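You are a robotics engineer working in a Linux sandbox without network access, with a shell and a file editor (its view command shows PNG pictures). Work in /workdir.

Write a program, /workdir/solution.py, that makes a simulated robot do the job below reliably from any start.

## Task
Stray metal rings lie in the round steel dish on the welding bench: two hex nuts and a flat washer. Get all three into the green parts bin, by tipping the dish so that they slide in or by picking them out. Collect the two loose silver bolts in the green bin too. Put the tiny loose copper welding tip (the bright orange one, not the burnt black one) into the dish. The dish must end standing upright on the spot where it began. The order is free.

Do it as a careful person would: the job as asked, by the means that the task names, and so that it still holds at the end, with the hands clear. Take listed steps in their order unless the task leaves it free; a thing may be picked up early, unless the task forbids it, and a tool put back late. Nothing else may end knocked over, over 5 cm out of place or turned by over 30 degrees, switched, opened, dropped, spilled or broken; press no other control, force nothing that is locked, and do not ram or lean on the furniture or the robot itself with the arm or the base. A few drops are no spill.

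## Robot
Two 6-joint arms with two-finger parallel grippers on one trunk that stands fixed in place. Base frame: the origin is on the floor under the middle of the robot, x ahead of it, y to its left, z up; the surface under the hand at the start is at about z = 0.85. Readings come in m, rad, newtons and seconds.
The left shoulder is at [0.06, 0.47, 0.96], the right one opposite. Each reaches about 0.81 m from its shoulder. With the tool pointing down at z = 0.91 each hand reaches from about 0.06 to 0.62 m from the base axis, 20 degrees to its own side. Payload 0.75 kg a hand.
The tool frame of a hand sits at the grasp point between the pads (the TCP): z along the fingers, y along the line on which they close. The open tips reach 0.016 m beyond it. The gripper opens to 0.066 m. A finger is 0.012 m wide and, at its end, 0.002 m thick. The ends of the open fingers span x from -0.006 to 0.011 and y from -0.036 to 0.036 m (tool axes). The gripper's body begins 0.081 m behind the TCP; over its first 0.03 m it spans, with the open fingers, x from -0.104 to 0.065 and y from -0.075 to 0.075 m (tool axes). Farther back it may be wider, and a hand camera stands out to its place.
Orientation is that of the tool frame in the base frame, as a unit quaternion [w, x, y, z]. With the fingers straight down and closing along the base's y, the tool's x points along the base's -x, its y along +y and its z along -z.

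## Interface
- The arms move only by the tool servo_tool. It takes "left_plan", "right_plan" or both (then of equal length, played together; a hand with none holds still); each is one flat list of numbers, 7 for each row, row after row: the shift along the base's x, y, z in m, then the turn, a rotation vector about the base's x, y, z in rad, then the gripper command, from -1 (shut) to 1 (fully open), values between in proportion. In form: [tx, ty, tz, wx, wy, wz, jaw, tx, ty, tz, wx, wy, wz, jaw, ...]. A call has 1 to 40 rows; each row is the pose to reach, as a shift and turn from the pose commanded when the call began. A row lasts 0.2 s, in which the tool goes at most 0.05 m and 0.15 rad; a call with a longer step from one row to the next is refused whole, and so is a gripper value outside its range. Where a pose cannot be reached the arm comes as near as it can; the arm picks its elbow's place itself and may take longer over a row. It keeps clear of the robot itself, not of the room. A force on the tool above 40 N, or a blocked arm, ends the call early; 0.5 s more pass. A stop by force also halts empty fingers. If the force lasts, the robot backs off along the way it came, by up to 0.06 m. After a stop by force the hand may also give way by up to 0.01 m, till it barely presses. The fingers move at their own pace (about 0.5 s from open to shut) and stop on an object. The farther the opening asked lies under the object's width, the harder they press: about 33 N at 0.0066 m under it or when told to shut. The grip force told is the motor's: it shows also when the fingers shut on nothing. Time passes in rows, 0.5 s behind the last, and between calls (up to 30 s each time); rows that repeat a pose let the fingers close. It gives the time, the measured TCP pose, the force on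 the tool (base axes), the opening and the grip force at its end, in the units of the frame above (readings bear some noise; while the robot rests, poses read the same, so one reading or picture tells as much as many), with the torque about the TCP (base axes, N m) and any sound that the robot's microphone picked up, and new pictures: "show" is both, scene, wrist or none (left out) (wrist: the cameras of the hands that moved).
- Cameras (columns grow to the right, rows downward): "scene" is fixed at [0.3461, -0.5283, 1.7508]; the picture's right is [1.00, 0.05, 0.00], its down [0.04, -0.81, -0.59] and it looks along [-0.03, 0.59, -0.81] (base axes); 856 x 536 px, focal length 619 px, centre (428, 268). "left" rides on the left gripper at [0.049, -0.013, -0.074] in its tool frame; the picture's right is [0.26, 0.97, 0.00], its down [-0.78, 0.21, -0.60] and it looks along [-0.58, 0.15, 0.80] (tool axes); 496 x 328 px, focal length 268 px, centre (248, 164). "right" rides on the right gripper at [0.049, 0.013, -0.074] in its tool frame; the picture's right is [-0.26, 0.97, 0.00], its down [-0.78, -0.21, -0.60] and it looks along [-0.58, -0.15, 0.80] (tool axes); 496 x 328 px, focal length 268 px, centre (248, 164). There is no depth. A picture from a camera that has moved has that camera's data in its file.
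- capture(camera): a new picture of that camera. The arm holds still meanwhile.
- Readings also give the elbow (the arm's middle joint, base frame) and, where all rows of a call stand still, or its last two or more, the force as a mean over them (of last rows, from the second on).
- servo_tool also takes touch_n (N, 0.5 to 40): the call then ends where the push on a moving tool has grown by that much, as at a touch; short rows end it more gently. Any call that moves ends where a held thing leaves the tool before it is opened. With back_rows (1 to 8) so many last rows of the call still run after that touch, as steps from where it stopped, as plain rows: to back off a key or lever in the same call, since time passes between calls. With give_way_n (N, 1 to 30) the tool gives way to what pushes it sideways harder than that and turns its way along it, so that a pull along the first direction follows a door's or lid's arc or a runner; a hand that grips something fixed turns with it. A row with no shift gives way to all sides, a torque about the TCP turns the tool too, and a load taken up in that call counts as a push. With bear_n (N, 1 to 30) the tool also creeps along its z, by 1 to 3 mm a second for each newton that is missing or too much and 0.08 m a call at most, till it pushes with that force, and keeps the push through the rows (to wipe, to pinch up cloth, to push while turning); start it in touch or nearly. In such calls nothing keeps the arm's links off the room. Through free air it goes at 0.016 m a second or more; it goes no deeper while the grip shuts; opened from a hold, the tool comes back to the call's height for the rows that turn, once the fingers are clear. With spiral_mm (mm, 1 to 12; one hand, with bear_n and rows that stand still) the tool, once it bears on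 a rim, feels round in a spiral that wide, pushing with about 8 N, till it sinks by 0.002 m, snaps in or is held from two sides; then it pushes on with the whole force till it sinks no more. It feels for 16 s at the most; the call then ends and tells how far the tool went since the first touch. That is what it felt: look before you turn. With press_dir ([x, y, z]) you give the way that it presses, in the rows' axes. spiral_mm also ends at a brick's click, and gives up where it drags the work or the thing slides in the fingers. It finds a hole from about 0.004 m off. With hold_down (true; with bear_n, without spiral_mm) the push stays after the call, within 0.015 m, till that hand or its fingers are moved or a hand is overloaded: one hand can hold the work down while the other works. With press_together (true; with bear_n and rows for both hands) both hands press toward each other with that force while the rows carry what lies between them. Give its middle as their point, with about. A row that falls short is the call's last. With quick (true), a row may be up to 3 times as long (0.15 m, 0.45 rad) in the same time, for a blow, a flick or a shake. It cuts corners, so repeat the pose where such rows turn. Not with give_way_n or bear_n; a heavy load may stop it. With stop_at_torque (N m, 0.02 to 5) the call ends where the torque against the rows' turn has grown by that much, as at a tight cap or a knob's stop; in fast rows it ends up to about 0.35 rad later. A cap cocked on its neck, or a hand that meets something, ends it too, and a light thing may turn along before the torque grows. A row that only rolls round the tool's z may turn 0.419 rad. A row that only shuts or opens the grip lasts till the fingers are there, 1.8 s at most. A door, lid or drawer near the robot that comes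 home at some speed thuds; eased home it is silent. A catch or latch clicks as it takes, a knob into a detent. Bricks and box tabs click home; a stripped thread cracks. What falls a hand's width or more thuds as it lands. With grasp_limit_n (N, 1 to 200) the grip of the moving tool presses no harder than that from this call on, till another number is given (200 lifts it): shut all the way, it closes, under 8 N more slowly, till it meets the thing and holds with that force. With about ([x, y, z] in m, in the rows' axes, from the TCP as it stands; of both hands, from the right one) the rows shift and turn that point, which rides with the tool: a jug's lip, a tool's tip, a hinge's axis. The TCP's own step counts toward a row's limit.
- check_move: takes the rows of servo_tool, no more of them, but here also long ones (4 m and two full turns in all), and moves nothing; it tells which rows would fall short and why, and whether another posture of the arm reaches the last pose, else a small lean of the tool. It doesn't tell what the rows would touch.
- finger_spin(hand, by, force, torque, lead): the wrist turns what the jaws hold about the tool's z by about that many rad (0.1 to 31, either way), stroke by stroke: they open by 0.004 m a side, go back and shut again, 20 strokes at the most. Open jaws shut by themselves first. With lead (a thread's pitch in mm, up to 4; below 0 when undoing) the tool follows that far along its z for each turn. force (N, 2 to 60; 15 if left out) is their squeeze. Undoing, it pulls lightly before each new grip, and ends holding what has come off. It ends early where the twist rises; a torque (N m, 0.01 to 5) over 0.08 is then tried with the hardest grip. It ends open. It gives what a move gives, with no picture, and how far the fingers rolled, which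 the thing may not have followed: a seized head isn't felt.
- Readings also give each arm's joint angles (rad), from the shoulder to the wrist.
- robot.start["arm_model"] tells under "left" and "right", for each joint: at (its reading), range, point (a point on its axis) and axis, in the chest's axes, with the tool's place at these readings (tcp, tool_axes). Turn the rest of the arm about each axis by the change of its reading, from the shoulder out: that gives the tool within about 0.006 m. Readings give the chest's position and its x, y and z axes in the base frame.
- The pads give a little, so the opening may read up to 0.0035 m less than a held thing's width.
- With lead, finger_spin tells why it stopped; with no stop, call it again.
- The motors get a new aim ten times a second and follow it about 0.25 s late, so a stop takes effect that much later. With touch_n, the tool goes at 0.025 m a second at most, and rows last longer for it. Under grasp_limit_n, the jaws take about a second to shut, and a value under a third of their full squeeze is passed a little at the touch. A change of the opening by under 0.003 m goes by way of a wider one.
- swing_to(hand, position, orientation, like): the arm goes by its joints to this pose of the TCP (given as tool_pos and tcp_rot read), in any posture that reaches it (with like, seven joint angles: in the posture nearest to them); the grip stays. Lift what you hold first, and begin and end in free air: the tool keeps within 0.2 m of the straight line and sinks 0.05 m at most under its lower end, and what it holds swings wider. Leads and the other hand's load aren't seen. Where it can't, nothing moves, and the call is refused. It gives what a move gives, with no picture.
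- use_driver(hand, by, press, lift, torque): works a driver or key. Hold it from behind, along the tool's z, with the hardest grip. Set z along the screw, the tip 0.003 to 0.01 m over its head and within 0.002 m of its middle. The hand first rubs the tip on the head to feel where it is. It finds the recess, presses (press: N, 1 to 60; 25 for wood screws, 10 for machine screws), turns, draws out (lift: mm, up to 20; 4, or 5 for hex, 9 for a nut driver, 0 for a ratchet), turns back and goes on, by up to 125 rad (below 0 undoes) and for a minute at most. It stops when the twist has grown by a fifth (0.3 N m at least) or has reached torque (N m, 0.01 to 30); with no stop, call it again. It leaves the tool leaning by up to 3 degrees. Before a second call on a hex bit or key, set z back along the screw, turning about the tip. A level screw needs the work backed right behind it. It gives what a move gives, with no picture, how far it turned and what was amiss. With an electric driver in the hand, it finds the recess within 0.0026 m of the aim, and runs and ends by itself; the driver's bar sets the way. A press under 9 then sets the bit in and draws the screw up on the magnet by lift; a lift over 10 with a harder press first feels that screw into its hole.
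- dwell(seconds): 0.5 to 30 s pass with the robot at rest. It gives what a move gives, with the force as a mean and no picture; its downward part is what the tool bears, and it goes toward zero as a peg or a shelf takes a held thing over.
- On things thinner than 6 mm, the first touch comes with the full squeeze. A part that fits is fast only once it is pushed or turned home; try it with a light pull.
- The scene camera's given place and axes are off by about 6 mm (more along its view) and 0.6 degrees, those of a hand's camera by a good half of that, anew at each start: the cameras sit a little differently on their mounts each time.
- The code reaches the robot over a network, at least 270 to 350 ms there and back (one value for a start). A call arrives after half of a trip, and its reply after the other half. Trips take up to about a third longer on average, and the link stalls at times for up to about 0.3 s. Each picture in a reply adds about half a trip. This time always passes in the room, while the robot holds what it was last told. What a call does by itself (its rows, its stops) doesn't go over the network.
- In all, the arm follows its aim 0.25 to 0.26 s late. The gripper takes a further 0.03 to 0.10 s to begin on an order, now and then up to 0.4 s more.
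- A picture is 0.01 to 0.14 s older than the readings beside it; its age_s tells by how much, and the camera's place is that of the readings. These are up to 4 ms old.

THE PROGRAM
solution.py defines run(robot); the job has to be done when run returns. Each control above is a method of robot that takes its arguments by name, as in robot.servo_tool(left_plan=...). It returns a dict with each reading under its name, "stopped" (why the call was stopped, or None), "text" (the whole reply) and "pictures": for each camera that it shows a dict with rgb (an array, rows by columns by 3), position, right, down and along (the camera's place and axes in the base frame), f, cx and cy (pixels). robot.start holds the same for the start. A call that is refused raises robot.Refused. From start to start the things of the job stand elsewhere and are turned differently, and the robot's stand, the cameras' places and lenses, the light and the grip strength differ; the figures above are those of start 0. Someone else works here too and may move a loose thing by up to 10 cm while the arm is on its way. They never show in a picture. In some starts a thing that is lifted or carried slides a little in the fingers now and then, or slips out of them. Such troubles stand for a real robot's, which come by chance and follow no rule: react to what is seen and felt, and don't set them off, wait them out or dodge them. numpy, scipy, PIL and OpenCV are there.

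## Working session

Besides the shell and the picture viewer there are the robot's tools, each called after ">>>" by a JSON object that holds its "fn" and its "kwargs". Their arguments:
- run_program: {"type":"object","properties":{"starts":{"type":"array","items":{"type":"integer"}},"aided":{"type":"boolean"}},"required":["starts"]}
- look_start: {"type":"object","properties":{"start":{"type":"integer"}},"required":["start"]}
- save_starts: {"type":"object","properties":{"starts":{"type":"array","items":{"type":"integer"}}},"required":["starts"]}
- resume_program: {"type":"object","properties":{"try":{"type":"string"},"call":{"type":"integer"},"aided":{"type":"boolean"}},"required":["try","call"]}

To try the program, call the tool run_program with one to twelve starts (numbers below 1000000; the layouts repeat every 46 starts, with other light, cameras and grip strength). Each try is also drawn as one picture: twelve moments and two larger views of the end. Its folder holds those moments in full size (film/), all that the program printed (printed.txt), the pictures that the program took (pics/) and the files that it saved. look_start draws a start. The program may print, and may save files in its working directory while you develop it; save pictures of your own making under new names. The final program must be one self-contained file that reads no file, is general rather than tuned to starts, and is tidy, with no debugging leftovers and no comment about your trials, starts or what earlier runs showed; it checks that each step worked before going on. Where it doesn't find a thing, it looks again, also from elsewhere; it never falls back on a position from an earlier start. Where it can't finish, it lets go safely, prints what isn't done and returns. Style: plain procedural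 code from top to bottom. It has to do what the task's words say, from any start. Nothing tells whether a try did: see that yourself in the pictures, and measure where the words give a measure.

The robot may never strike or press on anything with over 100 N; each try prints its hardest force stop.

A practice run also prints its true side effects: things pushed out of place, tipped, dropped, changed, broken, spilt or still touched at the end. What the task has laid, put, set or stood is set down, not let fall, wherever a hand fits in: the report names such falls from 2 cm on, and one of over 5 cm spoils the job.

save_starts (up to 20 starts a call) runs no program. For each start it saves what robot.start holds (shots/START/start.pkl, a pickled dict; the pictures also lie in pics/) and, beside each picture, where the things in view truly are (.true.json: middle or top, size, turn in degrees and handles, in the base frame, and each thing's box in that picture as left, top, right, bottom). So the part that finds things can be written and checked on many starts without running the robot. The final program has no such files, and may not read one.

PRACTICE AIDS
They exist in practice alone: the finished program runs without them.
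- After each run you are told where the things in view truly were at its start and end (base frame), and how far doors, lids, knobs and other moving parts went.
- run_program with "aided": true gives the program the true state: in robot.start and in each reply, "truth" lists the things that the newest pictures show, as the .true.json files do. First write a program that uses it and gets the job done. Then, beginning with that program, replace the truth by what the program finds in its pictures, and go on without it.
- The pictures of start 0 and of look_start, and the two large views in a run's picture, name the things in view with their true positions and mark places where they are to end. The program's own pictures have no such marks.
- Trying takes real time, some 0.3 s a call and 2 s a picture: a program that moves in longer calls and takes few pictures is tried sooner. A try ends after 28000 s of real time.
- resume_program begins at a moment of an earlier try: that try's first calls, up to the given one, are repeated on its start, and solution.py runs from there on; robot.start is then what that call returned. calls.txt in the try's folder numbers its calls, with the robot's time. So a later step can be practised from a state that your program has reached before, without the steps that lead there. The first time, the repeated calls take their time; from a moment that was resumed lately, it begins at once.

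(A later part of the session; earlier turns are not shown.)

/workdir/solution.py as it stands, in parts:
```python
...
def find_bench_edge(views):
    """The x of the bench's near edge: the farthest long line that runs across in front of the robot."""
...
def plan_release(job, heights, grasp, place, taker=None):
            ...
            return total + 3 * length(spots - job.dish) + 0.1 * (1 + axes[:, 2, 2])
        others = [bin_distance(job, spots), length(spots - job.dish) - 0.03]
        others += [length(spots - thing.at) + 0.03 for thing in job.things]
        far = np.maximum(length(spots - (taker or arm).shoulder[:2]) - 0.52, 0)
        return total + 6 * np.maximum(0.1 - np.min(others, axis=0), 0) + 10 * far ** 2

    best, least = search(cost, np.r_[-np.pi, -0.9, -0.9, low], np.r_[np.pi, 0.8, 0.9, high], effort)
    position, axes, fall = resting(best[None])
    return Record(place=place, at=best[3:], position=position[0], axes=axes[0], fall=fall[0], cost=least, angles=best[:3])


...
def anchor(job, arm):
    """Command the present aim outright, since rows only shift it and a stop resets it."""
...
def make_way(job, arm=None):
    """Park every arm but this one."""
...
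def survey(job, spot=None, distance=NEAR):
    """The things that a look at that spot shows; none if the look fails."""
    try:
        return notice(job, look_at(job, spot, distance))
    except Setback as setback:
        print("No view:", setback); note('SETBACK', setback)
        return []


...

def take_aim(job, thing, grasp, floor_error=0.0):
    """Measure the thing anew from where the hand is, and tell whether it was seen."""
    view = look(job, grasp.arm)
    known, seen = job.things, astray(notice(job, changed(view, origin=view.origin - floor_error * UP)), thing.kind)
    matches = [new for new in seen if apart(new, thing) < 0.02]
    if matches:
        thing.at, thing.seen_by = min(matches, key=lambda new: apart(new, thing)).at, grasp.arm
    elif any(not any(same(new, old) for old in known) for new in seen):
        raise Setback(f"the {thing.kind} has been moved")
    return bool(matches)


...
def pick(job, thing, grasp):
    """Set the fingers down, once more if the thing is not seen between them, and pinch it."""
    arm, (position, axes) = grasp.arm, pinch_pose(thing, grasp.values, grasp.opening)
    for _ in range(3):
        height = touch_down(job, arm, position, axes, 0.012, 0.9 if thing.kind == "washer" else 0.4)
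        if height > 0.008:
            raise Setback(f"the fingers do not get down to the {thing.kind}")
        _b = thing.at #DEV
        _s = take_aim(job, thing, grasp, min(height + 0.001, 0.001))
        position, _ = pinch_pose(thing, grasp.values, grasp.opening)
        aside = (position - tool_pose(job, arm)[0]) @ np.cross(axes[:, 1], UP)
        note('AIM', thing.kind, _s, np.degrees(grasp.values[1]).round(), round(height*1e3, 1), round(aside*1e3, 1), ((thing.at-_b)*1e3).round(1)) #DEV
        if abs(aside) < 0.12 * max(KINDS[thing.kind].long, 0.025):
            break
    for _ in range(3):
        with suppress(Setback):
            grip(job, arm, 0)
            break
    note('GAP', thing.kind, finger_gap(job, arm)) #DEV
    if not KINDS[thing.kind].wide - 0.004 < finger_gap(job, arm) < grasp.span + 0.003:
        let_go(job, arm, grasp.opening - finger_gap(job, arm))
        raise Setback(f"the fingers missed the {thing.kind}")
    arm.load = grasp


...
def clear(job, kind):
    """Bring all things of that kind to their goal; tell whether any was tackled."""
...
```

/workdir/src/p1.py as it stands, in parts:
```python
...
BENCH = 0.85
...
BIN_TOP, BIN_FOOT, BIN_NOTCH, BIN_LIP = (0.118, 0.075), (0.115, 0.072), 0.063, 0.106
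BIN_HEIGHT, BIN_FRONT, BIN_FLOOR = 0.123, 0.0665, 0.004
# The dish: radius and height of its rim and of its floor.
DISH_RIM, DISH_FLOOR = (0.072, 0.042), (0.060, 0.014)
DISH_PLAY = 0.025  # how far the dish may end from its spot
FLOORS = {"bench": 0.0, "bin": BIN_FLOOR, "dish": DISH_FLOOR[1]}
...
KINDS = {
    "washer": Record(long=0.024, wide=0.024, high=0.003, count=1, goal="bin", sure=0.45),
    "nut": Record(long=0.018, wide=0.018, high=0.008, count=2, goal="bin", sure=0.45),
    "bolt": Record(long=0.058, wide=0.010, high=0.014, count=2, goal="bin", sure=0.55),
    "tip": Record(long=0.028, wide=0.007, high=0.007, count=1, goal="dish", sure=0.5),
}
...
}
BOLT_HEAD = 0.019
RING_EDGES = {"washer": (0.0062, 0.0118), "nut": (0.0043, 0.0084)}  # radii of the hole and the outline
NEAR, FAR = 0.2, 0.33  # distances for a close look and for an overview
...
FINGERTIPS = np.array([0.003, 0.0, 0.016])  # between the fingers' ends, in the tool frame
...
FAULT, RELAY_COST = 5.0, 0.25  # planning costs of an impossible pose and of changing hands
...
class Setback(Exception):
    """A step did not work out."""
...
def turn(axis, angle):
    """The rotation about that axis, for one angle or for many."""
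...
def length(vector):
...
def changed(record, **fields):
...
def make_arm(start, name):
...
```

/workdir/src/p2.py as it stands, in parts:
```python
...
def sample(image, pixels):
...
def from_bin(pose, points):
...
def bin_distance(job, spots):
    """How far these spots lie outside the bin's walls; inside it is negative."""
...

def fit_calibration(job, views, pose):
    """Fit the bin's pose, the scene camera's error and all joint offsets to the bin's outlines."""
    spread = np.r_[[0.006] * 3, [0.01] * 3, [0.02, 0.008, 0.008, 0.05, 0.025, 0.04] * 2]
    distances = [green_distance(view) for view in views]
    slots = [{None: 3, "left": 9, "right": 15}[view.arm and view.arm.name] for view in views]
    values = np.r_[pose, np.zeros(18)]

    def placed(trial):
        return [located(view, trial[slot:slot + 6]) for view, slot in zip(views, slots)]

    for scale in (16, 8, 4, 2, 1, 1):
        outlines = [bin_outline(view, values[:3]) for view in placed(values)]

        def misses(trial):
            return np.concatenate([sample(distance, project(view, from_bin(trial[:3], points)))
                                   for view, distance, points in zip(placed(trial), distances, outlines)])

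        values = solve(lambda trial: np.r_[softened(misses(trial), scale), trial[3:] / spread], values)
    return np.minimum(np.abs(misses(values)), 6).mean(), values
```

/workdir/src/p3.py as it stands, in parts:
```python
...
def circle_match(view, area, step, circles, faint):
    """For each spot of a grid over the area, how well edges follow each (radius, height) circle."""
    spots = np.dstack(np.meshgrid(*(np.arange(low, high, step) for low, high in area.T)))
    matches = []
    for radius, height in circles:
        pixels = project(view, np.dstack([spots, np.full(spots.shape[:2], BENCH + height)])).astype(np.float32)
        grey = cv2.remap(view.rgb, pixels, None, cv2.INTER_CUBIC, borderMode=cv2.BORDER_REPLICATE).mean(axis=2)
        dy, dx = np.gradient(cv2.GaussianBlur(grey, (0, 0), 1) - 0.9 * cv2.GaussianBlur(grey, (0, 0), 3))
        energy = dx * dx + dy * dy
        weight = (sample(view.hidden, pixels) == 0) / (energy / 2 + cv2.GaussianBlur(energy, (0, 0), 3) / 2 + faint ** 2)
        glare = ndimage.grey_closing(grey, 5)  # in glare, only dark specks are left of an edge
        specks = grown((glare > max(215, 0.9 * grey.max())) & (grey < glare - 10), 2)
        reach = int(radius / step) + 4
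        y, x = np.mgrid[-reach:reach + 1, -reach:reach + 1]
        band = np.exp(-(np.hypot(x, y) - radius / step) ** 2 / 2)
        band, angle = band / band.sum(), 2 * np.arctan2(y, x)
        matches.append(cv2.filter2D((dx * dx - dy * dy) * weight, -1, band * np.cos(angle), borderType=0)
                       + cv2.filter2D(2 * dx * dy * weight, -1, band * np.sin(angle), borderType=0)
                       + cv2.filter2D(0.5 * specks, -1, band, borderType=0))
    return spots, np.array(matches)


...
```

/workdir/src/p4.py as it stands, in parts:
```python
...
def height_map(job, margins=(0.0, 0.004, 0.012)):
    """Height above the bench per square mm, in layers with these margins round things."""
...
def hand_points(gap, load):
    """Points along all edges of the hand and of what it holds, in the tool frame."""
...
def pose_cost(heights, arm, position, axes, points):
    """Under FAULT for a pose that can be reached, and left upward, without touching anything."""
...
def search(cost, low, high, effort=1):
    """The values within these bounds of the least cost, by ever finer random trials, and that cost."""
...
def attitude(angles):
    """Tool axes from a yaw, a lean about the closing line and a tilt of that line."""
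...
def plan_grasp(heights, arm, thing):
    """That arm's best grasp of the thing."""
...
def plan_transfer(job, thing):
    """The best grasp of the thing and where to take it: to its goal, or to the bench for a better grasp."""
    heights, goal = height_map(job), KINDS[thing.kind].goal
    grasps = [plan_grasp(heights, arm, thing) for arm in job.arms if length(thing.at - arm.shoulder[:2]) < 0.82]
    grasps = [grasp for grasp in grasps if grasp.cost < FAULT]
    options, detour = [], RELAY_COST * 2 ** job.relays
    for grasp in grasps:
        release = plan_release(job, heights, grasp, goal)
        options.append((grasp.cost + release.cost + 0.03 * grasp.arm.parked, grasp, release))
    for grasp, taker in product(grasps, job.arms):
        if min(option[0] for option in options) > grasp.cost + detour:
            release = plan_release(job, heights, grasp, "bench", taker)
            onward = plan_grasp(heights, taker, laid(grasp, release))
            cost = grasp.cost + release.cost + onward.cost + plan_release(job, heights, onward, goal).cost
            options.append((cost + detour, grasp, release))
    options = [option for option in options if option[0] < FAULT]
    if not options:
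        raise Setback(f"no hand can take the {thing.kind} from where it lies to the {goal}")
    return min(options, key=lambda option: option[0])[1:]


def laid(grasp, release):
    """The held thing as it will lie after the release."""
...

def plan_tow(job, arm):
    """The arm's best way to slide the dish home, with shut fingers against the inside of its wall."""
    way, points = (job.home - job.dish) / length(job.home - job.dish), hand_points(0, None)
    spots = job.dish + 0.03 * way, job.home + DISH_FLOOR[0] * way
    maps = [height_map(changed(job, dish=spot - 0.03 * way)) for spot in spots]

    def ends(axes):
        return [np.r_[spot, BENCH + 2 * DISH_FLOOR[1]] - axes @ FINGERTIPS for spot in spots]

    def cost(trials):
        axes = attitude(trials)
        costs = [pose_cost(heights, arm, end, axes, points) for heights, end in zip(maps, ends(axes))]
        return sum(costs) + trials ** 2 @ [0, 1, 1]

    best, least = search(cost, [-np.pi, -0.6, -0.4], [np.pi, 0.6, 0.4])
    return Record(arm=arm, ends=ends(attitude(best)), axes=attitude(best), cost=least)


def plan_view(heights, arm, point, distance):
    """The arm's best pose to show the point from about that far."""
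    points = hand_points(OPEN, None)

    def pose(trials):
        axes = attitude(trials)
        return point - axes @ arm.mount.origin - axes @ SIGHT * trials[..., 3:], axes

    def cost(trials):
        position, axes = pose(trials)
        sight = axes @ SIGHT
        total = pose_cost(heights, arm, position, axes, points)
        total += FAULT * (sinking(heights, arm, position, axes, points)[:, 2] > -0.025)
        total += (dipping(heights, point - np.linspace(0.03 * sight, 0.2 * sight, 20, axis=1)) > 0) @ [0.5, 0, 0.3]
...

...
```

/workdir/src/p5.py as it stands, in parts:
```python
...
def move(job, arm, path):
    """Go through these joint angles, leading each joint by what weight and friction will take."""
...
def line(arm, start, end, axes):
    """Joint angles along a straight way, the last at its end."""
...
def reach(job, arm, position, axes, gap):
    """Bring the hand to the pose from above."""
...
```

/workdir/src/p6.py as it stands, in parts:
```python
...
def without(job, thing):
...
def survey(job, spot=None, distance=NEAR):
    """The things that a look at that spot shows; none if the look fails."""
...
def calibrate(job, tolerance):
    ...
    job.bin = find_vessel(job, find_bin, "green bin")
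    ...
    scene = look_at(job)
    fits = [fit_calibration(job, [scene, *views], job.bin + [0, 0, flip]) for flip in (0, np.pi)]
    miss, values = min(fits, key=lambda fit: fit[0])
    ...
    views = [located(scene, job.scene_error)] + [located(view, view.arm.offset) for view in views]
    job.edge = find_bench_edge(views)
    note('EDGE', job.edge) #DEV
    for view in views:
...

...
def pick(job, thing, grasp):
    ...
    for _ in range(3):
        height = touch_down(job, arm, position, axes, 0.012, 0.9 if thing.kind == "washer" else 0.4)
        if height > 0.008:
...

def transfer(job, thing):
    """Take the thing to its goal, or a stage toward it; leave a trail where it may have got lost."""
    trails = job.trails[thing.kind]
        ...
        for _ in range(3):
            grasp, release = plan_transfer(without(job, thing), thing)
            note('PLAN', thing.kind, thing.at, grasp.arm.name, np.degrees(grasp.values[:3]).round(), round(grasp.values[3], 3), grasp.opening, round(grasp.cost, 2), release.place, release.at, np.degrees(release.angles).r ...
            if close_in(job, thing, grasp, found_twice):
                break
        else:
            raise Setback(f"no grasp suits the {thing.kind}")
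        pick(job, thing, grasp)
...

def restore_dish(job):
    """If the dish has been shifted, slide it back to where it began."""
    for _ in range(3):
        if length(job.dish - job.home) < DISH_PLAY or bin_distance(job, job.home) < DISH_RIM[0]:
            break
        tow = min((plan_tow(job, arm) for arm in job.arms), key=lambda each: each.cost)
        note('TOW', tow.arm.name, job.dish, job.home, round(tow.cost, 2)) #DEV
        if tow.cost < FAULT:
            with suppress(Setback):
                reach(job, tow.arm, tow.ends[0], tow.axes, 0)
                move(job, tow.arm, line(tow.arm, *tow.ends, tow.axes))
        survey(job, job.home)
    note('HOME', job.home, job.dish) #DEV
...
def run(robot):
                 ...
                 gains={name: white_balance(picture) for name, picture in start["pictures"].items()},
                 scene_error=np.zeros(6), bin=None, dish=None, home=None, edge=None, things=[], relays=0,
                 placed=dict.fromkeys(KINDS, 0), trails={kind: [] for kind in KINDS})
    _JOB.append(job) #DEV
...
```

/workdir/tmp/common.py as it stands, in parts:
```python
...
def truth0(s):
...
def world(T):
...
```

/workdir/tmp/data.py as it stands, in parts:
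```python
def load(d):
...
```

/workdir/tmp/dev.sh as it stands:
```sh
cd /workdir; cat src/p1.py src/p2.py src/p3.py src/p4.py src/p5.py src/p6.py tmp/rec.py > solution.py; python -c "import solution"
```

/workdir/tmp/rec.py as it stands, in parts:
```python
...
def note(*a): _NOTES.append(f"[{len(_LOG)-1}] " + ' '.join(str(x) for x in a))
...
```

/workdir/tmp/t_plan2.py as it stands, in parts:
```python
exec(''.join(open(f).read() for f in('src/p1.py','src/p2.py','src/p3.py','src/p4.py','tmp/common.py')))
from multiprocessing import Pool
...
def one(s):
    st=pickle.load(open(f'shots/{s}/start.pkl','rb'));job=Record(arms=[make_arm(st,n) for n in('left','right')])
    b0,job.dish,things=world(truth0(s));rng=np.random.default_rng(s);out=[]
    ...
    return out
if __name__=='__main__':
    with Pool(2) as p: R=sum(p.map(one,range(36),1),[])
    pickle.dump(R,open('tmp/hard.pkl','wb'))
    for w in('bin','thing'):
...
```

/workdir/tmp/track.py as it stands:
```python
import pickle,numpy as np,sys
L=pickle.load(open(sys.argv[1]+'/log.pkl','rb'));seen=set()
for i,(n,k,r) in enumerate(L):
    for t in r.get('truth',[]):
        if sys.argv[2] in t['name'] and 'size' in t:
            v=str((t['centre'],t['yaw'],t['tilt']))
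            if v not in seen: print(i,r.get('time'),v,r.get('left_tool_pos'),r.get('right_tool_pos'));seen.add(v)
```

```bash
cd /workdir && cat > tmp/t_plan3.py <<'E'
exec(''.join(open(f).read() for f in('src/p1.py','src/p2.py','src/p3.py','src/p4.py','tmp/common.py')))
from multiprocessing import Pool
cv2.setNumThreads(1)
def best(job,t):
    H=height_map(job)
    G=[plan_grasp(H,a,t) for a in job.arms if length(t.at-a.shoulder[:2])<.82]
    return round(float(min(g.cost for g in G)),2) if G else 99
def one(r):
    s,w,j,t,c=r
    R=turn('z',j.bin[2])[:2,:2]; loc=(t.at-j.bin[:2])@R
    near=R@(np.clip(loc,-np.array(BIN_TOP),BIN_TOP)-loc); near/=length(near)
    mid=(j.bin[:2]-t.at); mid/=length(mid)
    return (s,w,t.kind,t.at.round(3),round(c,2),[best(changed(j,bin=j.bin+np.r_[d*near,0]),t) for d in (.005,.01,.02,.035)],[best(changed(j,bin=j.bin+np.r_[d*mid,0]),t) for d in (.035,)], near.round(1), mid.round(1))
if __name__=='__main__':
    R=[r for r in pickle.load(open('tmp/hard.pkl','rb')) if r[4]>=5]
    with Pool(2) as p:
        for x in p.map(one,R,1): print(*x)
E
export OMP_NUM_THREADS=1 OPENBLAS_NUM_THREADS=1; time python tmp/t_plan3.py; ls tmp/*.py tmp/*.sh
```

```text
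4 thing tip [0.609 0.1  ] 6.54 [6.2, 6.03, 0.53, 0.27] [0.36] [-0.7  0.7] [-0.9  0.4]
4 thing tip [0.66  0.047] 6.09 [5.95, 5.84, 5.71, 0.59] [0.63] [-0.7  0.7] [-0.9  0.5]
6 bin bolt [0.538 0.104] 8.73 [7.56, 7.18, 6.62, 0.84] [0.81] [-1.  -0.3] [-0.9 -0.4]
6 bin bolt [0.538 0.104] 6.37 [6.22, 1.55, 0.71, 0.25] [0.29] [-1.  -0.3] [-0.8 -0.6]
6 bin bolt [0.538 0.104] 8.5 [7.38, 7.07, 6.53, 0.75] [0.75] [-1.  -0.3] [-0.9 -0.4]
7 bin bolt [0.54  0.254] 6.37 [6.09, 5.94, 0.7, 0.19] [0.2] [-1.  -0.1] [-1.  -0.3]
14 thing tip [0.524 0.077] 6.17 [1.26, 1.23, 1.1, 0.85] [0.84] [-0.9  0.5] [-0.8  0.5]
20 bin bolt [0.561 0.318] 8.8 [6.76, 6.21, 0.7, 0.47] [0.35] [-1.  0.] [-0.8 -0.6]
20 bin tip [0.619 0.083] 5.85 [5.66, 5.57, 5.46, 0.18] [0.17] [-0.8  0.5] [-0.7  0.7]
20 bin tip [0.619 0.083] 6.57 [6.52, 6.41, 6.03, 0.74] [0.9] [-1.  0.] [-0.8  0.6]
20 thing bolt [0.521 0.244] 7.2 [6.45, 6.29, 1.13, 0.26] [0.32] [-1.  0.] [-1.  -0.2]
20 thing tip [0.686 0.046] 5.76 [5.72, 5.7, 5.63, 5.55] [5.57] [-1.   0.3] [-0.8  0.6]
21 bin tip [0.486 0.037] 6.11 [5.93, 5.86, 5.7, 0.53] [0.44] [-1.   0.3] [-0.9  0.3]
21 thing tip [0.468 0.084] 6.54 [6.08, 0.9, 0.72, 0.68] [0.62] [-1.   0.3] [-0.8  0.6]
33 bin bolt [0.343 0.194] 6.64 [0.89, 0.59, 0.5, 0.32] [0.37] [ 0.2 -1. ] [-0.1 -1. ]
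tmp/a.py
tmp/an1.py
tmp/an2.py
tmp/an3.py
tmp/an4.py
tmp/an5.py
tmp/an6.py
tmp/an7.py
tmp/an8.py
tmp/an9.py
tmp/base.py
tmp/close.py
tmp/common.py
tmp/data.py
tmp/dev.sh
tmp/dish.py
tmp/g.py
tmp/hold.py
tmp/lib.py
tmp/looks.py
tmp/mont.py
tmp/opt.py
tmp/p3_old.py
tmp/rec.py
tmp/rep.py
tmp/s_det.py
tmp/s_rod.py
tmp/show.py
tmp/stub.py
tmp/summ.py
tmp/t2.py
tmp/t_67.py
tmp/t_cal.py
tmp/t_det.py
tmp/t_edge.py
tmp/t_home.py
tmp/t_plan.py
tmp/t_plan2.py
tmp/t_plan3.py
tmp/t_rel.py
tmp/t_ring.py
tmp/t_rod.py
tmp/t_tip.py
tmp/td.py
tmp/track.py
tmp/vis.py
tmp/where.py
tmp/x1.py
real	2m2.596s
user	3m48.483s
sys	0m9.219s
```

```bash
cd /workdir && for r in 61:228:246 81:198:214 81:258:274; do IFS=: read s a b <<<$r; echo == $s; awk -F'[][]' -v a=$a -v b=$b '$2>=a && $2<=b' runs/017_start$s/notes.txt | cut -c1-200; done
```

```text
== 61
[228]    move left 2 miss [-0.8 -0.9  0.1] lag [ 0.  1. -2. -4. -3.  7.] [0 1 1 0 0 1] [2.8, 0.2, 6.6] 0.038
[229]    creep [ 1.  -1.1  6.1] 0.0 [2.7, -0.8, 6.7]
[230]    creep [0.  0.3 2.8] 0.0 [2.3, -0.8, 6.3]
[231]    creep [1.3 0.9 0.4] 0.0 [3.0, -0.5, 6.9]
[232]    creep [-0.7 -0.4 -1.3] 0.0 [2.9, 0.2, 6.3]
[233]    creep [-0.8 -0.4 -3.2] 0.0 [0.9, 0.1, 9.8]
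[234]    creep [-0.4 -0.4 -3.2] 2.0 [-6.1, 0.2, 12.7]
[235]    creep [-0.2 -0.3 -3.2] 4.0 [-3.7, -1.2, 19.4]
[235] TOUCH 0.012 [-0.2 -0.3 -3.2] 4.0 rot [-0.2  0.3  0.3]
[237] SEEN left dish None bolt bench [0.416 0.45 ] 0.77
[237] AIM bolt True 1.0 -3.2 -0.8 [0. 1.]
[238]    !! servo_tool stopped in row 1 (left hand): the force on the tool passed its limit at 40 N (the readings are from after the stop); the commanded pose is now the measured one [('stopped in row
[239] GAP bolt 0.0085
[239] travel left [0.415 0.112 0.903] top 1.015 t 531.5
[240]    move left 8 miss [ 2.7 -0.   3.1] lag [ -4. -33.  -3.  -2.   3. -11.] [0 0 0 0 1 1] [1.3, -0.9, -9.3] 0.0085
[243]    move left 1 miss [-0.9 -0.9  0.5] lag [-3. -8. -9.  3. -2. -6.] [0 1 0 0 1 0] [-18.3, 19.9, -9.4] 0.0085
[244] BINCHECK 173 0
[246]    move left 6 miss [ 0.4 -1.7 -0.5] lag [-1. -9.  4.  2. -0. -0.] [0 1 1 1 0 0] [2.3, -3.3, 6.3] 0.0085
== 81
[198]    move left 2 miss [ 0.6 -0.4  0.2] lag [ 1.  2.  1.  2. -1. -5.] [1 1 1 0 0 1] [4.0, -1.1, 6.9] 0.0376
[199] SEEN left dish None bolt bench [0.309 0.445] 0.90
[200]    move left 2 miss [-0.  -0.6 -0.2] lag [ 1.  3. -1. -0.  0. -3.] [0 1 1 1 0 0] [1.3, -0.2, 6.6] 0.0376
[201]    creep [ 0.3 -0.6  5.4] 0.0 [3.3, -1.3, 6.4]
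[202]    creep [0.1 0.4 1.9] 0.0 [2.4, -1.0, 7.3]
[203]    creep [-0.3  0.5  0.7] 0.8 [2.7, -1.0, 8.2]
[204]    creep [-1.1  0.6 -1.8] 0.0 [2.8, -1.1, 7.6]
[205]    creep [-0.9  0.5 -3.3] 0.0 [-5.7, 0.3, 10.2]
[206]    creep [-0.9  0.5 -3.3] 2.0 [-6.5, 3.3, 16.0]
[206] TOUCH 0.012 [-0.9  0.5 -3.3] 2.0 rot [ 0.1 -0.1  0.4]
[208] SEEN left dish None bolt bench [0.307 0.447] 0.93
[208] AIM bolt True 1.0 -3.3 1.0 [-1.4  1.4]
[209]    !! servo_tool stopped in row 1 (left hand): the force on the tool passed its limit at 40 N (the readings are from after the stop); the commanded pose is now the measured one [('stopped in row
[210] GAP bolt 0.0083
[210] travel left [0.439 0.164 0.901] top 1.015 t 482.7
[211]    move left 8 miss [1.6 0.2 1.5] lag [ -5. -18. -14.   3.  12.  -1.] [0 0 0 1 1 0] [-0.6, 0.3, -10.8] 0.0
[211] SETBACK the bolt slipped out
[212] travel left [0.23 0.47 1.06] top 0.91 t 487.1
[214]    move left 1 miss [-0.5  0.7  0.5] lag [ -1. -17.   2.   1.  -0.   6.] [1 0 1 1 1 1] [8.2, 1.4, 3.9] 0.012
== 81
[258] SEEN left dish None bolt bench [0.278 0.472] 0.73
[259]    move left 2 miss [0.4 0.5 0.5] lag [ 0.  5.  1.  3. -3. -5.] [1 1 1 1 0 0] [1.9, -1.2, 8.3] 0.0381
[260]    creep [-0.  -0.   4.7] 0.0 [3.5, 1.6, 7.3]
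[261]    creep [-0.2 -0.1  2.1] 0.0 [2.7, -0.8, 7.2]
[262]    creep [-0.4 -0.1  1.2] 1.1 [2.5, -0.7, 8.7]
[263]    creep [ 0.1  0.7 -1. ] 0.0 [3.3, -1.6, 7.6]
[264]    creep [-0.6  0.2 -3. ] 0.0 [1.2, 2.2, 12.3]
[265]    creep [ 0.   0.2 -3.4] 1.6 [-4.0, 0.4, 19.7]
[265] TOUCH 0.012 [ 0.   0.2 -3.4] 1.6 rot [ 0.2  0.2 -0.1]
[267] SEEN left dish None bolt bench [0.277 0.474] 0.89
[267] AIM bolt True -2.0 -3.4 1.4 [-0.8  1.7]
[268]    !! servo_tool stopped in row 1 (left hand): the force on the tool passed its limit at 46 N (the readings are from after the stop); the commanded pose is now the measured one [('stopped in row
[269] GAP bolt 0.0083
[269] travel left [0.37  0.157 0.904] top 1.015 t 611.1
[270]    move left 8 miss [1.3 0.9 1.2] lag [  0. -21. -10.   1.   5.   1.] [1 0 0 1 1 1] [-0.2, 1.6, -9.9] 0.0083
[273]    move left 1 miss [-2.8 -0.7 -0.3] lag [  2.  -4. -15.  -1.  -3.  10.] [0 1 0 0 1 1] [-15.2, 13.9, -8.2] 0.0083
[274] BINCHECK 177 0
```

```bash
cd /workdir && mkdir -p bak && cp -r src bak/src_017 && python - <<'E'
import re
def sub(f,a,b):
    s=open(f).read(); assert s.count(a)==1,(f,a,s.count(a)); open(f,'w').write(s.replace(a,b))
sub('src/p1.py','''BIN_HEIGHT, BIN_FRONT, BIN_FLOOR = 0.123, 0.0665, 0.004
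''','''BIN_HEIGHT, BIN_FRONT, BIN_FLOOR = 0.123, 0.0665, 0.004
BIN_CONTACTS = [(0.1, 0, 0), (-0.085, 0, 0), (0, 0.042, 0), (0, -0.042, 0)]  # where shut fingers meet its walls
BIN_PLAY = 0.035  # how far the bin may be slid aside
''')
s=open('src/p4.py').read()
a=s.index('def plan_tow'); b=s.index('def plan_view')
s=s[:a]+'''def plan_tow(job, arm, vessel, contact, distance):
    """The arm's best way to slide the dish or bin, with shut fingers inside it at that offset from its middle."""
    place, way, points = getattr(job, vessel), contact / length(contact), hand_points(0, None)
    start = np.r_[place[:2] + contact - 0.02 * way, BENCH + (0.028 if vessel == "dish" else 0.045)]
    shifts = np.outer([0, 0.02 + distance], np.r_[way, 0])
    maps = [height_map(changed(job, **{vessel: place + shift[:len(place)]})) for shift in shifts]

    def ends(axes):
        return [start + shift - axes @ FINGERTIPS for shift in shifts]

    def cost(trials):
        axes = attitude(trials)
        costs = [pose_cost(heights, arm, end, axes, points) for heights, end in zip(maps, ends(axes))]
        return sum(costs) + trials ** 2 @ [0, 1, 1]

    best, least = search(cost, [-np.pi, -0.6, -0.4], [np.pi, 0.6, 0.4])
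    return Record(arm=arm, ends=ends(attitude(best)), axes=attitude(best), cost=least)


'''+s[b:]
open('src/p4.py','w').write(s)
sub('src/p4.py','''    options = [option for option in options if option[0] < FAULT]
    if not options:
        raise Setback(f"no hand can take the {thing.kind} from where it lies to the {goal}")
    return min(options, key=lambda option: option[0])[1:]
''','''    return min([(FAULT, None, None), *options], key=lambda option: option[0])[1:]
''')
sub('src/p4.py','''"""The best grasp of the thing and where to take it: to its goal, or to the bench for a better grasp."""''','''"""The best grasp of the thing, if any, and where to take it: to its goal, or to the bench for a better grasp."""''')
sub('src/p6.py','''            grasp, release = plan_transfer(without(job, thing), thing)
''','''            grasp, release = plan_transfer(without(job, thing), thing)
            if grasp is None:
                if found_twice:
                    make_room(job, thing)
                raise Setback(f"no hand can take the {thing.kind} from where it lies")
''')
sub('src/p6.py','''def transfer(job, thing):
''','''def tow(job, vessel, contact, distance):
    """Slide the dish or the bin that far, if a hand can."""
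    plan = min((plan_tow(job, arm, vessel, contact, distance) for arm in job.arms), key=lambda each: each.cost)
    note('TOW', vessel, plan.arm.name, contact, distance, plan.ends, round(plan.cost, 2)) #DEV
    if plan.cost < FAULT:
        with suppress(Setback):
            reach(job, plan.arm, plan.ends[0], plan.axes, 0)
            move(job, plan.arm, line(plan.arm, *plan.ends, plan.axes))


def make_room(job, thing):
    """Slide the bin, once at most, a little away from a thing that it keeps the hands from."""
    def room(contact):
        slid = changed(job, bin=job.bin + np.r_[BIN_PLAY * contact / length(contact), 0])
        return bin_distance(slid, job.dish) > DISH_RIM[0], bin_distance(slid, thing.at)

    if not job.bin_slid and bin_distance(job, thing.at) < 0.15:
        job.bin_slid = True
        tow(job, "bin", max(from_bin(job.bin, BIN_CONTACTS)[:, :2] - job.bin[:2], key=room), BIN_PLAY)
        survey(job)


def transfer(job, thing):
''')
sub('src/p6.py','''        if length(job.dish - job.home) < DISH_PLAY or bin_distance(job, job.home) < DISH_RIM[0]:
            break
        tow = min((plan_tow(job, arm) for arm in job.arms), key=lambda each: each.cost)
        note('TOW', tow.arm.name, job.dish, job.home, round(tow.cost, 2)) #DEV
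        if tow.cost < FAULT:
            with suppress(Setback):
                reach(job, tow.arm, tow.ends[0], tow.axes, 0)
                move(job, tow.arm, line(tow.arm, *tow.ends, tow.axes))
''','''        way = job.home - job.dish
        if length(way) < DISH_PLAY or bin_distance(job, job.home) < DISH_RIM[0]:
            break
        tow(job, "dish", DISH_FLOOR[0] * way / length(way), length(way))
''')
sub('src/p6.py','''things=[], relays=0,
                 placed''','''things=[], relays=0,
                 bin_slid=False, placed''')
E
sh tmp/dev.sh; grep -n "" runs/017_start67/calls.txt | sed -n '272,280p' | cut -c1-150; ls runs | grep -i -v "^0[0-9][0-9]_start" | head; cat tmp/stub.py | head -30
```

```text
272:272 571.8 s capture
273:273 573.0 s swing_to
274:274 574.8 s servo_tool
275:275 575.8 s servo_tool
276:276 584.9 s servo_tool
277:277 585.9 s swing_to
278:278 590.9 s servo_tool
279:279 594.5 s servo_tool
280:280 594.9 s capture
def find_things(job, view):
    T = [t for t in job.reply['truth'] if 'size' in t]
    for t in T:
        if 'dish' in t['name']: job.dish = np.array(t['centre'][:2])
    out = []
    for t in T:
        k, at = t['name'].split()[-1], np.array(t['centre'][:2])
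        if k in KINDS and bin_distance(job, at) > 0:
            out.append(Record(kind=k, at=at, heading=np.radians(t['yaw']), place='dish' if length(at - job.dish) < .07 else 'bench', score=1))
    return out
```

```bash
cd /workdir && cp runs/017_start67/job.pkl tmp/job67.pkl && cat > tmp/res.py <<'E'

def work(job):
    old = pickle.load(open('/workdir/tmp/job67.pkl', 'rb'))[0]
    for k in ('gains', 'scene_error', 'bin', 'dish', 'home', 'edge', 'things', 'placed'): setattr(job, k, getattr(old, k))
    for a, b in zip(job.arms, old.arms): a.offset = b.offset
    for a in job.arms: anchor(job, a)
    survey(job)
    clear(job, 'tip')
    make_way(job)
def fit_mount(arm, start):
    return [a for a in pickle.load(open('/workdir/tmp/job67.pkl', 'rb'))[0].arms if a.name == arm.name][0].mount
_cv2 = current_view
def current_view(job, arm):
    if job.bin is None: return None
    return _cv2(job, arm)
E
cat tmp/res.py >> solution.py
```

```text
(no output)
```

>>> {"fn": "resume_program", "kwargs": {"try": "017_start67", "call": 275, "aided": true}}

```text
start 67: the program ran to its end; ended at 801 s after 96 calls; force stops 0; side effects: parts bin was pushed out of place; picture: runs/018_start67/film.png
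truly, at the start (base frame, m): washer middle [0.37, -0.065, 0.865], turned -90.0 degrees; parts bin middle [0.348, 0.184, 0.912], turned -105.0 degrees; nut middle [0.394, -0.105, 0.868], turned -90.0 degrees; nut middle [0.346, -0.105, 0.868], turned -90.0 degrees; bolt middle [0.355, 0.326, 0.859], turned -41.0 degrees; bolt middle [0.311, 0.403, 0.859], turned 180.0 degrees; new contact tip middle [0.486, 0.037, 0.853], turned -50.0 degrees; steel parts dish middle [0.37, -0.085, 0.871], turned -90.0 degrees
truly, at the end (base frame, m): washer middle [0.315, 0.114, 0.855], turned -1.0 degrees; parts bin middle [0.336, 0.124, 0.912], turned -104.0 degrees; nut middle [0.353, 0.165, 0.858], turned 41.0 degrees; nut middle [0.316, 0.082, 0.858], turned -103.0 degrees; bolt middle [0.286, 0.127, 0.863], turned 71.0 degrees; bolt middle [0.349, 0.093, 0.863], turned -104.0 degrees; new contact tip middle [0.375, -0.08, 0.867], turned -180.0 degrees; steel parts dish middle [0.37, -0.086, 0.871], turned -90.0 degrees
truly, parts that move: vice jaw slides from 0 (shut) to 96 (open) mm: 0 at the start, 0 to 0 on the way, 0 at the end; vice handle turns from 0 (shut) to 8640 (open) degrees: 0 at the start, 0 to 0 on the way, 0 at the end
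Trying again: no hand can take the tip from where it lies
Trying again: no hand can take the tip from where it lies
Trying again: no hand can take the tip from where it lies
```

```bash
cd /workdir && cat runs/018_start67/printed.txt | cut -c1-300; grep -v "creep\|   move" runs/018_start67/notes.txt | cut -c1-200 | head -70; python tmp/track.py runs/018_start67 bin | head -20
```

```text
Trying again: no hand can take the tip from where it lies
Trying again: no hand can take the tip from where it lies
Trying again: no hand can take the tip from where it lies
[2] travel left [0.23 0.47 1.06] top 0.91 t 578.1
[4] travel right [ 0.23 -0.47  1.06] top 1.045 t 580.3
[8] SEEN None dish [ 0.3835 -0.08  ] bolt bin [0.388 0.086] 0.83; bolt bin [0.324 0.122] 0.82; washer bin [0.355 0.11 ] 0.82; tip bench [0.496 0.041] 0.76; nut bin [0.356 0.078] 0.60
[8] VIEW right [0.496  0.0411] 0.2 0.05
[8] travel right [0.478 0.001 0.975] top 1.045 t 587.8
[11] BINCHECK 223 0
[14] SEEN right dish None tip bench [0.489 0.037] 0.60
[14] SETBACK no hand can take the tip from where it lies
[14] VIEW right [0.4892 0.0365] 0.2 0.09
[14] travel right [ 0.474 -0.031  0.961] top 1.045 t 606.1
[19] BINCHECK 223 0
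[22] SEEN right dish [ 0.3805 -0.0815] 
[22] VIEW left [0.4892 0.0365] 0.2 0.13
[22] travel right [ 0.23 -0.47  1.06] top 1.03 t 630.0
[25] travel left [0.511 0.086 1.004] top 1.03 t 640.6
[28] BINCHECK 41 0
[31] SEEN left dish [ 0.382  -0.0785] nut bin [0.39 0.16] 0.83; tip bench [0.494 0.044] 0.75; bolt bin [0.322 0.122] 0.73; nut bin [0.355 0.078] 0.73
[31] SETBACK no hand can take the tip from where it lies
[31] VIEW left [0.4941 0.0437] 0.2 0.28
[31] travel left [0.519 0.124 1.033] top 1.03 t 650.4
[36] SEEN left dish None tip bench [0.494 0.045] 0.87; nut bin [0.354 0.08 ] 0.55
[36] TOW bin left [-0.097   0.0244] 0.035 [array([0.2965, 0.1356, 0.911 ]), array([0.2432, 0.149 , 0.911 ])] 0.0
[36] travel left [0.297 0.136 0.911] top 1.015 t 671.2
[39] BINCHECK 198 0
[42] travel left [0.23 0.47 1.06] top 1.015 t 689.4
[46] SEEN None dish [ 0.3835 -0.08  ] bolt bin [0.36  0.094] 0.83; bolt bin [0.296 0.13 ] 0.83; washer bin [0.326 0.118] 0.82; tip bench [0.496 0.041] 0.74; nut bin [0.328 0.086] 0.69
[46] SETBACK no hand can take the tip from where it lies
[46] VIEW right [0.4935 0.0453] 0.2 0.26
[46] travel right [ 0.483 -0.017  0.965] top 1.03 t 696.1
[50] BINCHECK 224 0
[53] SEEN right dish None tip bench [0.493 0.035] 0.66
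[53] PLAN tip [0.4928 0.0353] right [-78.  36.   6.] 0.003 0.034 0.46 dish [ 0.3817 -0.0784] [-180.   36.    3.] 0.0 0.07
[53] travel right [ 0.498 -0.011  0.915] top 1.03 t 716.6
[58] BINCHECK 224 0
[61] SEEN right dish None tip bench [0.493 0.036] 0.66
[63] SEEN right dish None tip bench [0.492 0.038] 0.92
[75] TOUCH 0.012 [ 0.8  0.7 -3.2] 4.8 rot [ 0.2  0.5 -0.8]
[77] SEEN right dish None tip bench [0.493 0.038] 0.95
[77] AIM tip True 36.0 -3.2 0.3 [ 1.1 -0.3]
[78] GAP tip 0.0057
[78] travel right [ 0.371 -0.08   0.91 ] top 1.075 t 765.0
[83] BINCHECK 224 0
[89] TOUCH 0 [ 0.4  0.6 -0.1] 1.4 rot [0.5 0.1 0.3]
[91] travel right [ 0.23 -0.47  1.06] top 1.015 t 790.7
[96] SEEN None dish [ 0.3835 -0.08  ] tip dish [ 0.386 -0.076] 0.96; washer bin [0.326 0.118] 0.84; bolt bin [0.296 0.13 ] 0.83; bolt bin [0.36  0.094] 0.82; nut bin [0.327 0.086] 0.71
0 575.8 ([0.365, 0.117, 0.912], -104.0, 0) [0.2288, 0.4661, 1.0616] [0.4707, -0.0052, 0.9764]
42 689.4 ([0.337, 0.124, 0.912], -104.0, 0) [0.2414, 0.1468, 0.9128] [0.2184, -0.4709, 1.0613]
43 691.7 ([0.336, 0.124, 0.912], -104.0, 0) [0.2398, 0.1459, 1.0172] [0.2183, -0.4709, 1.0613]
```

View /workdir/runs/018_start67/film.png

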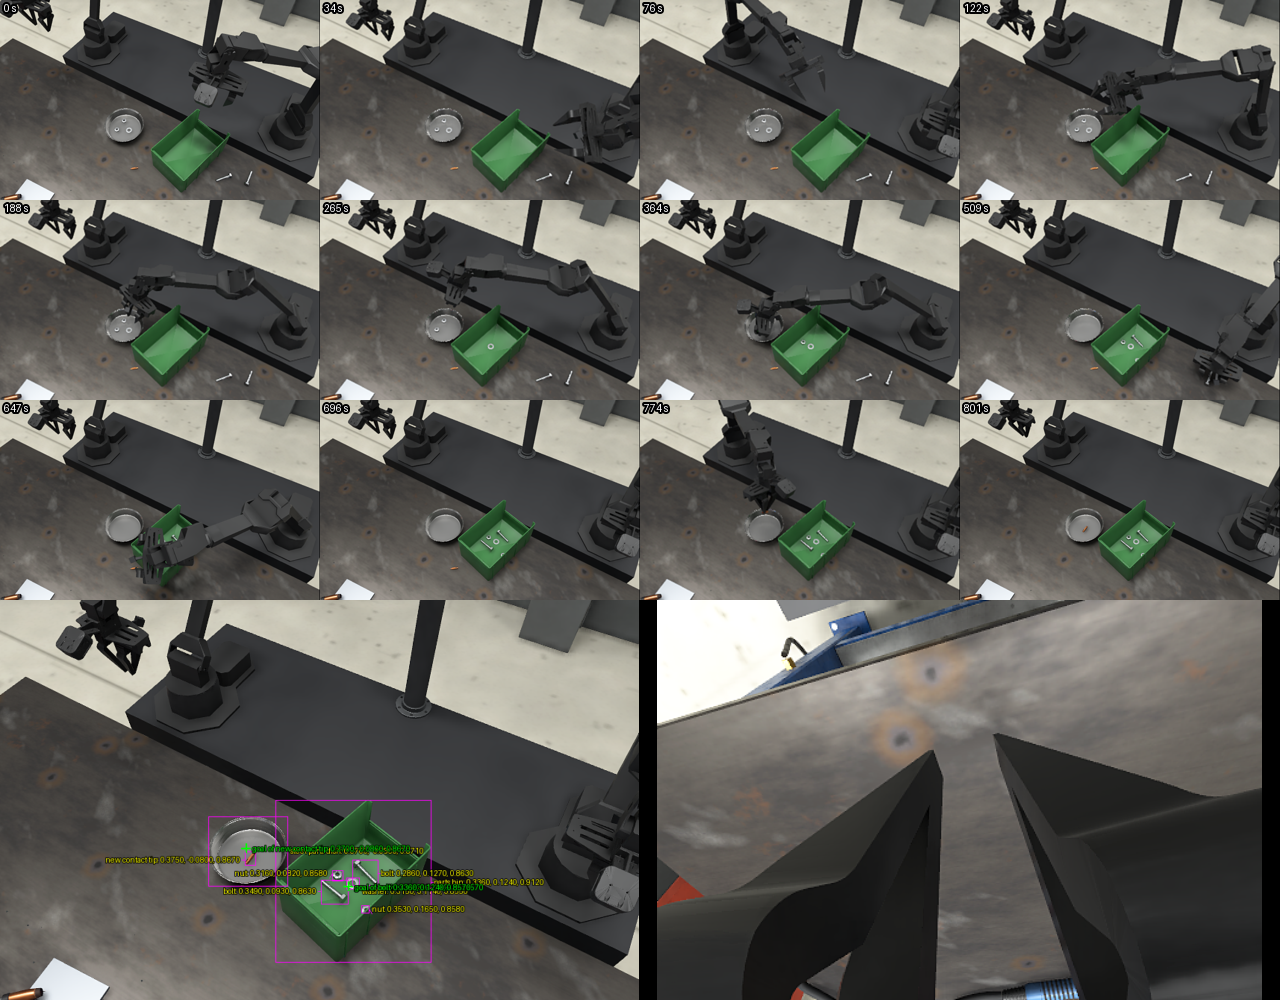

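```bash
cd /workdir && python - <<'E'
def sub(f,a,b):
    s=open(f).read(); assert s.count(a)==1,(f,a,s.count(a)); open(f,'w').write(s.replace(a,b))
sub('src/p6.py','''def make_room(job, thing):
    """Slide the bin, once at most, a little away from a thing that it keeps the hands from."""
    def room(contact):
        slid = changed(job, bin=job.bin + np.r_[BIN_PLAY * contact / length(contact), 0])
        return bin_distance(slid, job.dish) > DISH_RIM[0], bin_distance(slid, thing.at)

    if not job.bin_slid and bin_distance(job, thing.at) < 0.15:
        job.bin_slid = True
        tow(job, "bin", max(from_bin(job.bin, BIN_CONTACTS)[:, :2] - job.bin[:2], key=room), BIN_PLAY)
        survey(job)
''','''def slide_bin(job, way):
    """Slide the bin by that part of the way which runs along one of its sides and keeps it off the dish."""
    contacts = from_bin(job.bin, BIN_CONTACTS)[:, :2] - job.bin[:2]
    for contact in sorted(contacts, key=lambda each: -each @ way / length(each))[:2]:
        shift = contact * (contact @ way) / (contact @ contact)
        if bin_distance(job, job.dish - shift) > DISH_RIM[0]:
            job.bin_slid = True
            tow(job, "bin", contact, length(shift))
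            survey(job)
            break
''')
sub('src/p6.py','''                if found_twice:
                    make_room(job, thing)
''','''                if found_twice and not job.bin_slid and bin_distance(job, thing.at) < 0.15:
                    slide_bin(job, BIN_ASIDE * (job.bin[:2] - thing.at) / length(job.bin[:2] - thing.at))
''')
sub('src/p1.py','BIN_PLAY = 0.035  # how far the bin may be slid aside','BIN_ASIDE = 0.045  # how far the bin is slid away from a thing that it keeps the hands from')
sub('src/p6.py','''def restore_dish(job):
''','''def restore_bin(job):
    """Slide the bin back to where it began."""
    for _ in range(4):
        if length(job.bin_home - job.bin[:2]) > 0.015:
            slide_bin(job, job.bin_home - job.bin[:2])
    if length(job.bin_home - job.bin[:2]) > BIN_ASIDE:
        print("Not done: the bin no longer stands where it began.")


def restore_dish(job):
''')
sub('src/p6.py','''    restore_dish(job)
    make_way(job)
''','''    if job.bin_slid:
        restore_bin(job)
    restore_dish(job)
    make_way(job)
''')
sub('src/p6.py','''    job.edge = find_bench_edge(views)
''','''    job.edge, job.bin_home = find_bench_edge(views), job.bin[:2]
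''')
sub('src/p6.py','bin_slid=False, ','bin_home=None, bin_slid=False, ')
sub('tmp/res.py',"    make_way(job)\n","    job.bin_home = np.array([0.3557, 0.1869]); restore_bin(job)\n    make_way(job)\n")
E
sh tmp/dev.sh; cat tmp/res.py >> solution.py
```

```text
(no output)
```

>>> {"fn": "resume_program", "kwargs": {"try": "017_start67", "call": 275, "aided": true}}

```text
start 67: the program ran to its end; ended at 820 s after 104 calls; force stops 0; side effects: none; picture: runs/019_start67/film.png
truly, at the start (base frame, m): washer middle [0.37, -0.065, 0.865], turned -90.0 degrees; parts bin middle [0.348, 0.184, 0.912], turned -105.0 degrees; nut middle [0.394, -0.105, 0.868], turned -90.0 degrees; nut middle [0.346, -0.105, 0.868], turned -90.0 degrees; bolt middle [0.355, 0.326, 0.859], turned -41.0 degrees; bolt middle [0.311, 0.403, 0.859], turned 180.0 degrees; new contact tip middle [0.486, 0.037, 0.853], turned -50.0 degrees; steel parts dish middle [0.37, -0.085, 0.871], turned -90.0 degrees
truly, at the end (base frame, m): washer middle [0.316, 0.176, 0.855], turned -4.0 degrees; parts bin middle [0.338, 0.186, 0.912], turned -107.0 degrees; nut middle [0.357, 0.225, 0.858], turned 38.0 degrees; nut middle [0.316, 0.144, 0.858], turned -106.0 degrees; bolt middle [0.288, 0.19, 0.863], turned 68.0 degrees; bolt middle [0.349, 0.153, 0.863], turned -107.0 degrees; new contact tip middle [0.378, -0.073, 0.867], turned -127.0 degrees; steel parts dish middle [0.37, -0.086, 0.871], turned -90.0 degrees
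truly, parts that move: vice jaw slides from 0 (shut) to 96 (open) mm: 0 at the start, 0 to 0 on the way, 0 at the end
Trying again: no hand can take the tip from where it lies
Trying again: no hand can take the tip from where it lies
Trying again: no hand can take the tip from where it lies
```

```bash
cd /workdir && sh tmp/dev.sh; grep "TOW\|SETB" runs/019_start67/notes.txt | cut -c1-200; cat > tmp/t_fall.py <<'E'
exec(''.join(open(f).read() for f in('src/p1.py','src/p2.py','src/p3.py','src/p4.py','tmp/common.py')))
from multiprocessing import Pool
cv2.setNumThreads(1)
def one(s):
    st=pickle.load(open(f'shots/{s}/start.pkl','rb'));job=Record(arms=[make_arm(st,n) for n in('left','right')],relays=0,edge=.23)
    job.bin,job.dish,things=world(truth0(s));out=[]
    if min(length(job.bin[:2]-a.shoulder[:2]) for a in job.arms)<.53: return []
    things.sort(key=lambda t:list(KINDS).index(t.kind)); job.things=list(things)
    for th in things[:5]:
        job.things=[x for x in job.things if x is not th]; job.relays=0; t0=time.process_time(); w=''
        while True:
            g,r=plan_transfer(job,th); w+=g.arm.name[0]
            th=laid(g,r)
            if r.place!='bench': break
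            job.relays+=1
        job.things.append(th)
        out.append(f'{th.kind}:{w}:{r.fall*1e3:.0f}')
    print(s,job.bin.round(2),*out,flush=True)
    return out
if __name__=='__main__':
    with Pool(2) as p: p.map(one,[int(a) for a in sys.argv[1:]] or range(36),1)
E
export OMP_NUM_THREADS=1 OPENBLAS_NUM_THREADS=1; time timeout 570 python tmp/t_fall.py
```

```text
[14] SETBACK no hand can take the tip from where it lies
[31] SETBACK no hand can take the tip from where it lies
[39] TOW bin left [-0.097   0.0244] 0.04290592676474115 [array([0.2966, 0.1356, 0.911 ]), array([0.2356, 0.1509, 0.911 ])] 0.0
[50] SETBACK no hand can take the tip from where it lies
[94] TOW bin left [0.01   0.0408] 0.061030678950470894 [array([0.344 , 0.1484, 0.911 ]), array([0.3634, 0.2271, 0.911 ])] 0.0
0 [0.47 0.05 1.17] washer:rl:2 nut:rl:4 nut:rl:0 bolt:l:5 bolt:l:5
1 [0.53 0.12 0.28] washer:rl:0 nut:rl:3 nut:rl:3 bolt:l:8 bolt:l:4
3 [0.38 0.   0.24] washer:r:0 nut:r:3 nut:r:0 bolt:l:3 bolt:l:1
2 [ 0.42  0.03 -1.01] washer:r:3 nut:r:4 nut:r:5 bolt:l:1 bolt:l:1
5 [ 0.42 -0.03 -0.02] washer:r:0 nut:r:0 nut:r:3 bolt:l:7 bolt:l:12
6 [ 0.39  0.01 -4.42] washer:r:0 nut:r:0 nut:r:3 bolt:l:0 bolt:l:0
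13 [ 0.34  0.01 -0.47] washer:r:0 nut:r:3 nut:r:2 bolt:l:0 bolt:l:0
9 [0.53 0.14 0.3 ] washer:rl:1 nut:l:3 nut:l:3 bolt:l:1 bolt:l:8
18 [ 0.36 -0.01 -0.26] washer:r:0 nut:r:2 nut:r:3 bolt:l:3 bolt:l:3
22 [ 0.52 -0.08 -0.02] washer:r:6 nut:r:3 nut:r:8 bolt:lr:5 bolt:lr:7
19 [ 0.54 -0.02  0.19] washer:r:41 nut:r:14 nut:rr:16 bolt:l:41 bolt:lr:36
25 [ 0.51  0.06 -3.6 ] washer:rl:3 nut:rl:1 nut:rl:0 bolt:l:4 bolt:l:1
26 [ 0.52  0.08 -4.05] washer:rl:1 nut:rl:0 nut:rl:1 bolt:l:4 bolt:l:2
27 [ 0.43 -0.02 -0.44] washer:r:2 nut:r:3 nut:r:5 bolt:l:5 bolt:l:7
29 [0.47 0.03 0.28] washer:r:11 nut:r:10 nut:r:13 bolt:l:7 bolt:l:6
34 [ 0.41  0.01 -2.95] washer:r:0 nut:r:2 nut:r:0 bolt:l:5 bolt:l:2
31 [ 0.49 -0.05 -3.14] washer:r:0 nut:r:2 nut:r:2 bolt:l:27 bolt:l:28
real	5m52.060s
user	9m19.487s
sys	0m53.277s
```

```bash
cd /workdir && cat > tmp/final.py <<'E'
import re,ast,collections
s=''.join(open(f'/workdir/src/p{i}.py').read() for i in range(1,7))
s=''.join(l for l in s.splitlines(True) if not l.rstrip().endswith('#DEV'))
s=s.replace("; note('SETBACK', setback)","").replace("_s = take_aim","take_aim").replace(", angles=best[:3]","")
assert 'note(' not in s and '_JOB' not in s and 'DEV' not in s
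open('/workdir/solution.py','w').write(s)
T=ast.parse(s)
used=collections.Counter(n.id for n in ast.walk(T) if isinstance(n,ast.Name) and isinstance(n.ctx,ast.Load))
for n in T.body:
    names=[n.name] if isinstance(n,(ast.FunctionDef,ast.ClassDef)) else [x.id for x in ast.walk(n) if isinstance(x,ast.Name) and isinstance(x.ctx,ast.Store)] if isinstance(n,ast.Assign) else []
    for k in names:
        if not used[k] and k!='run': print('unused',k)
    if isinstance(n,ast.FunctionDef):
        st={x.id for x in ast.walk(n) if isinstance(x,ast.Name) and isinstance(x.ctx,ast.Store)}|{a.arg for a in n.args.args}
        ld={x.id for x in ast.walk(n) if isinstance(x,ast.Name) and isinstance(x.ctx,ast.Load)}
        if st-ld-{'_'}: print('unused local',n.name,st-ld-{'_'})
for i,l in enumerate(s.splitlines(),1):
    if len(l)>120: print('long',i,len(l),l.strip()[:70])
print(len(s.splitlines()),'lines')
E
python tmp/final.py; sh tmp/dev.sh
```

```text
unused local fit_calibration {'job'}
long 441 121 weight = (sample(view.hidden, pixels) == 0) / (energy / 2 + cv2.Gaussi
1332 lines
```

```bash
cd /workdir && python - <<'E'
def sub(f,a,b):
    s=open(f).read(); assert s.count(a)==1,(f,a,s.count(a)); open(f,'w').write(s.replace(a,b))
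sub('src/p2.py','def fit_calibration(job, views, pose)','def fit_calibration(views, pose)')
sub('src/p6.py','fit_calibration(job, [scene','fit_calibration([scene')
sub('src/p3.py','''        energy = dx * dx + dy * dy
        weight = (sample(view.hidden, pixels) == 0) / (energy / 2 + cv2.GaussianBlur(energy, (0, 0), 3) / 2 + faint ** 2)
''','''        energy = (dx * dx + dy * dy) / 2
        weight = (sample(view.hidden, pixels) == 0) / (energy + cv2.GaussianBlur(energy, (0, 0), 3) + faint ** 2)
''')
sub('src/p6.py','0.9 if thing.kind == "washer" else 0.4)','FIRMNESS[thing.kind])')
sub('src/p1.py','BOLT_HEAD = 0.019\n','FIRMNESS = {"washer": 0.9, "nut": 0.3, "bolt": 0.0, "tip": 0.4}  # the share of the push on the floor kept in a pinch\nBOLT_HEAD = 0.019\n')
E
python tmp/final.py; sh tmp/dev.sh
```

```text
1333 lines
```

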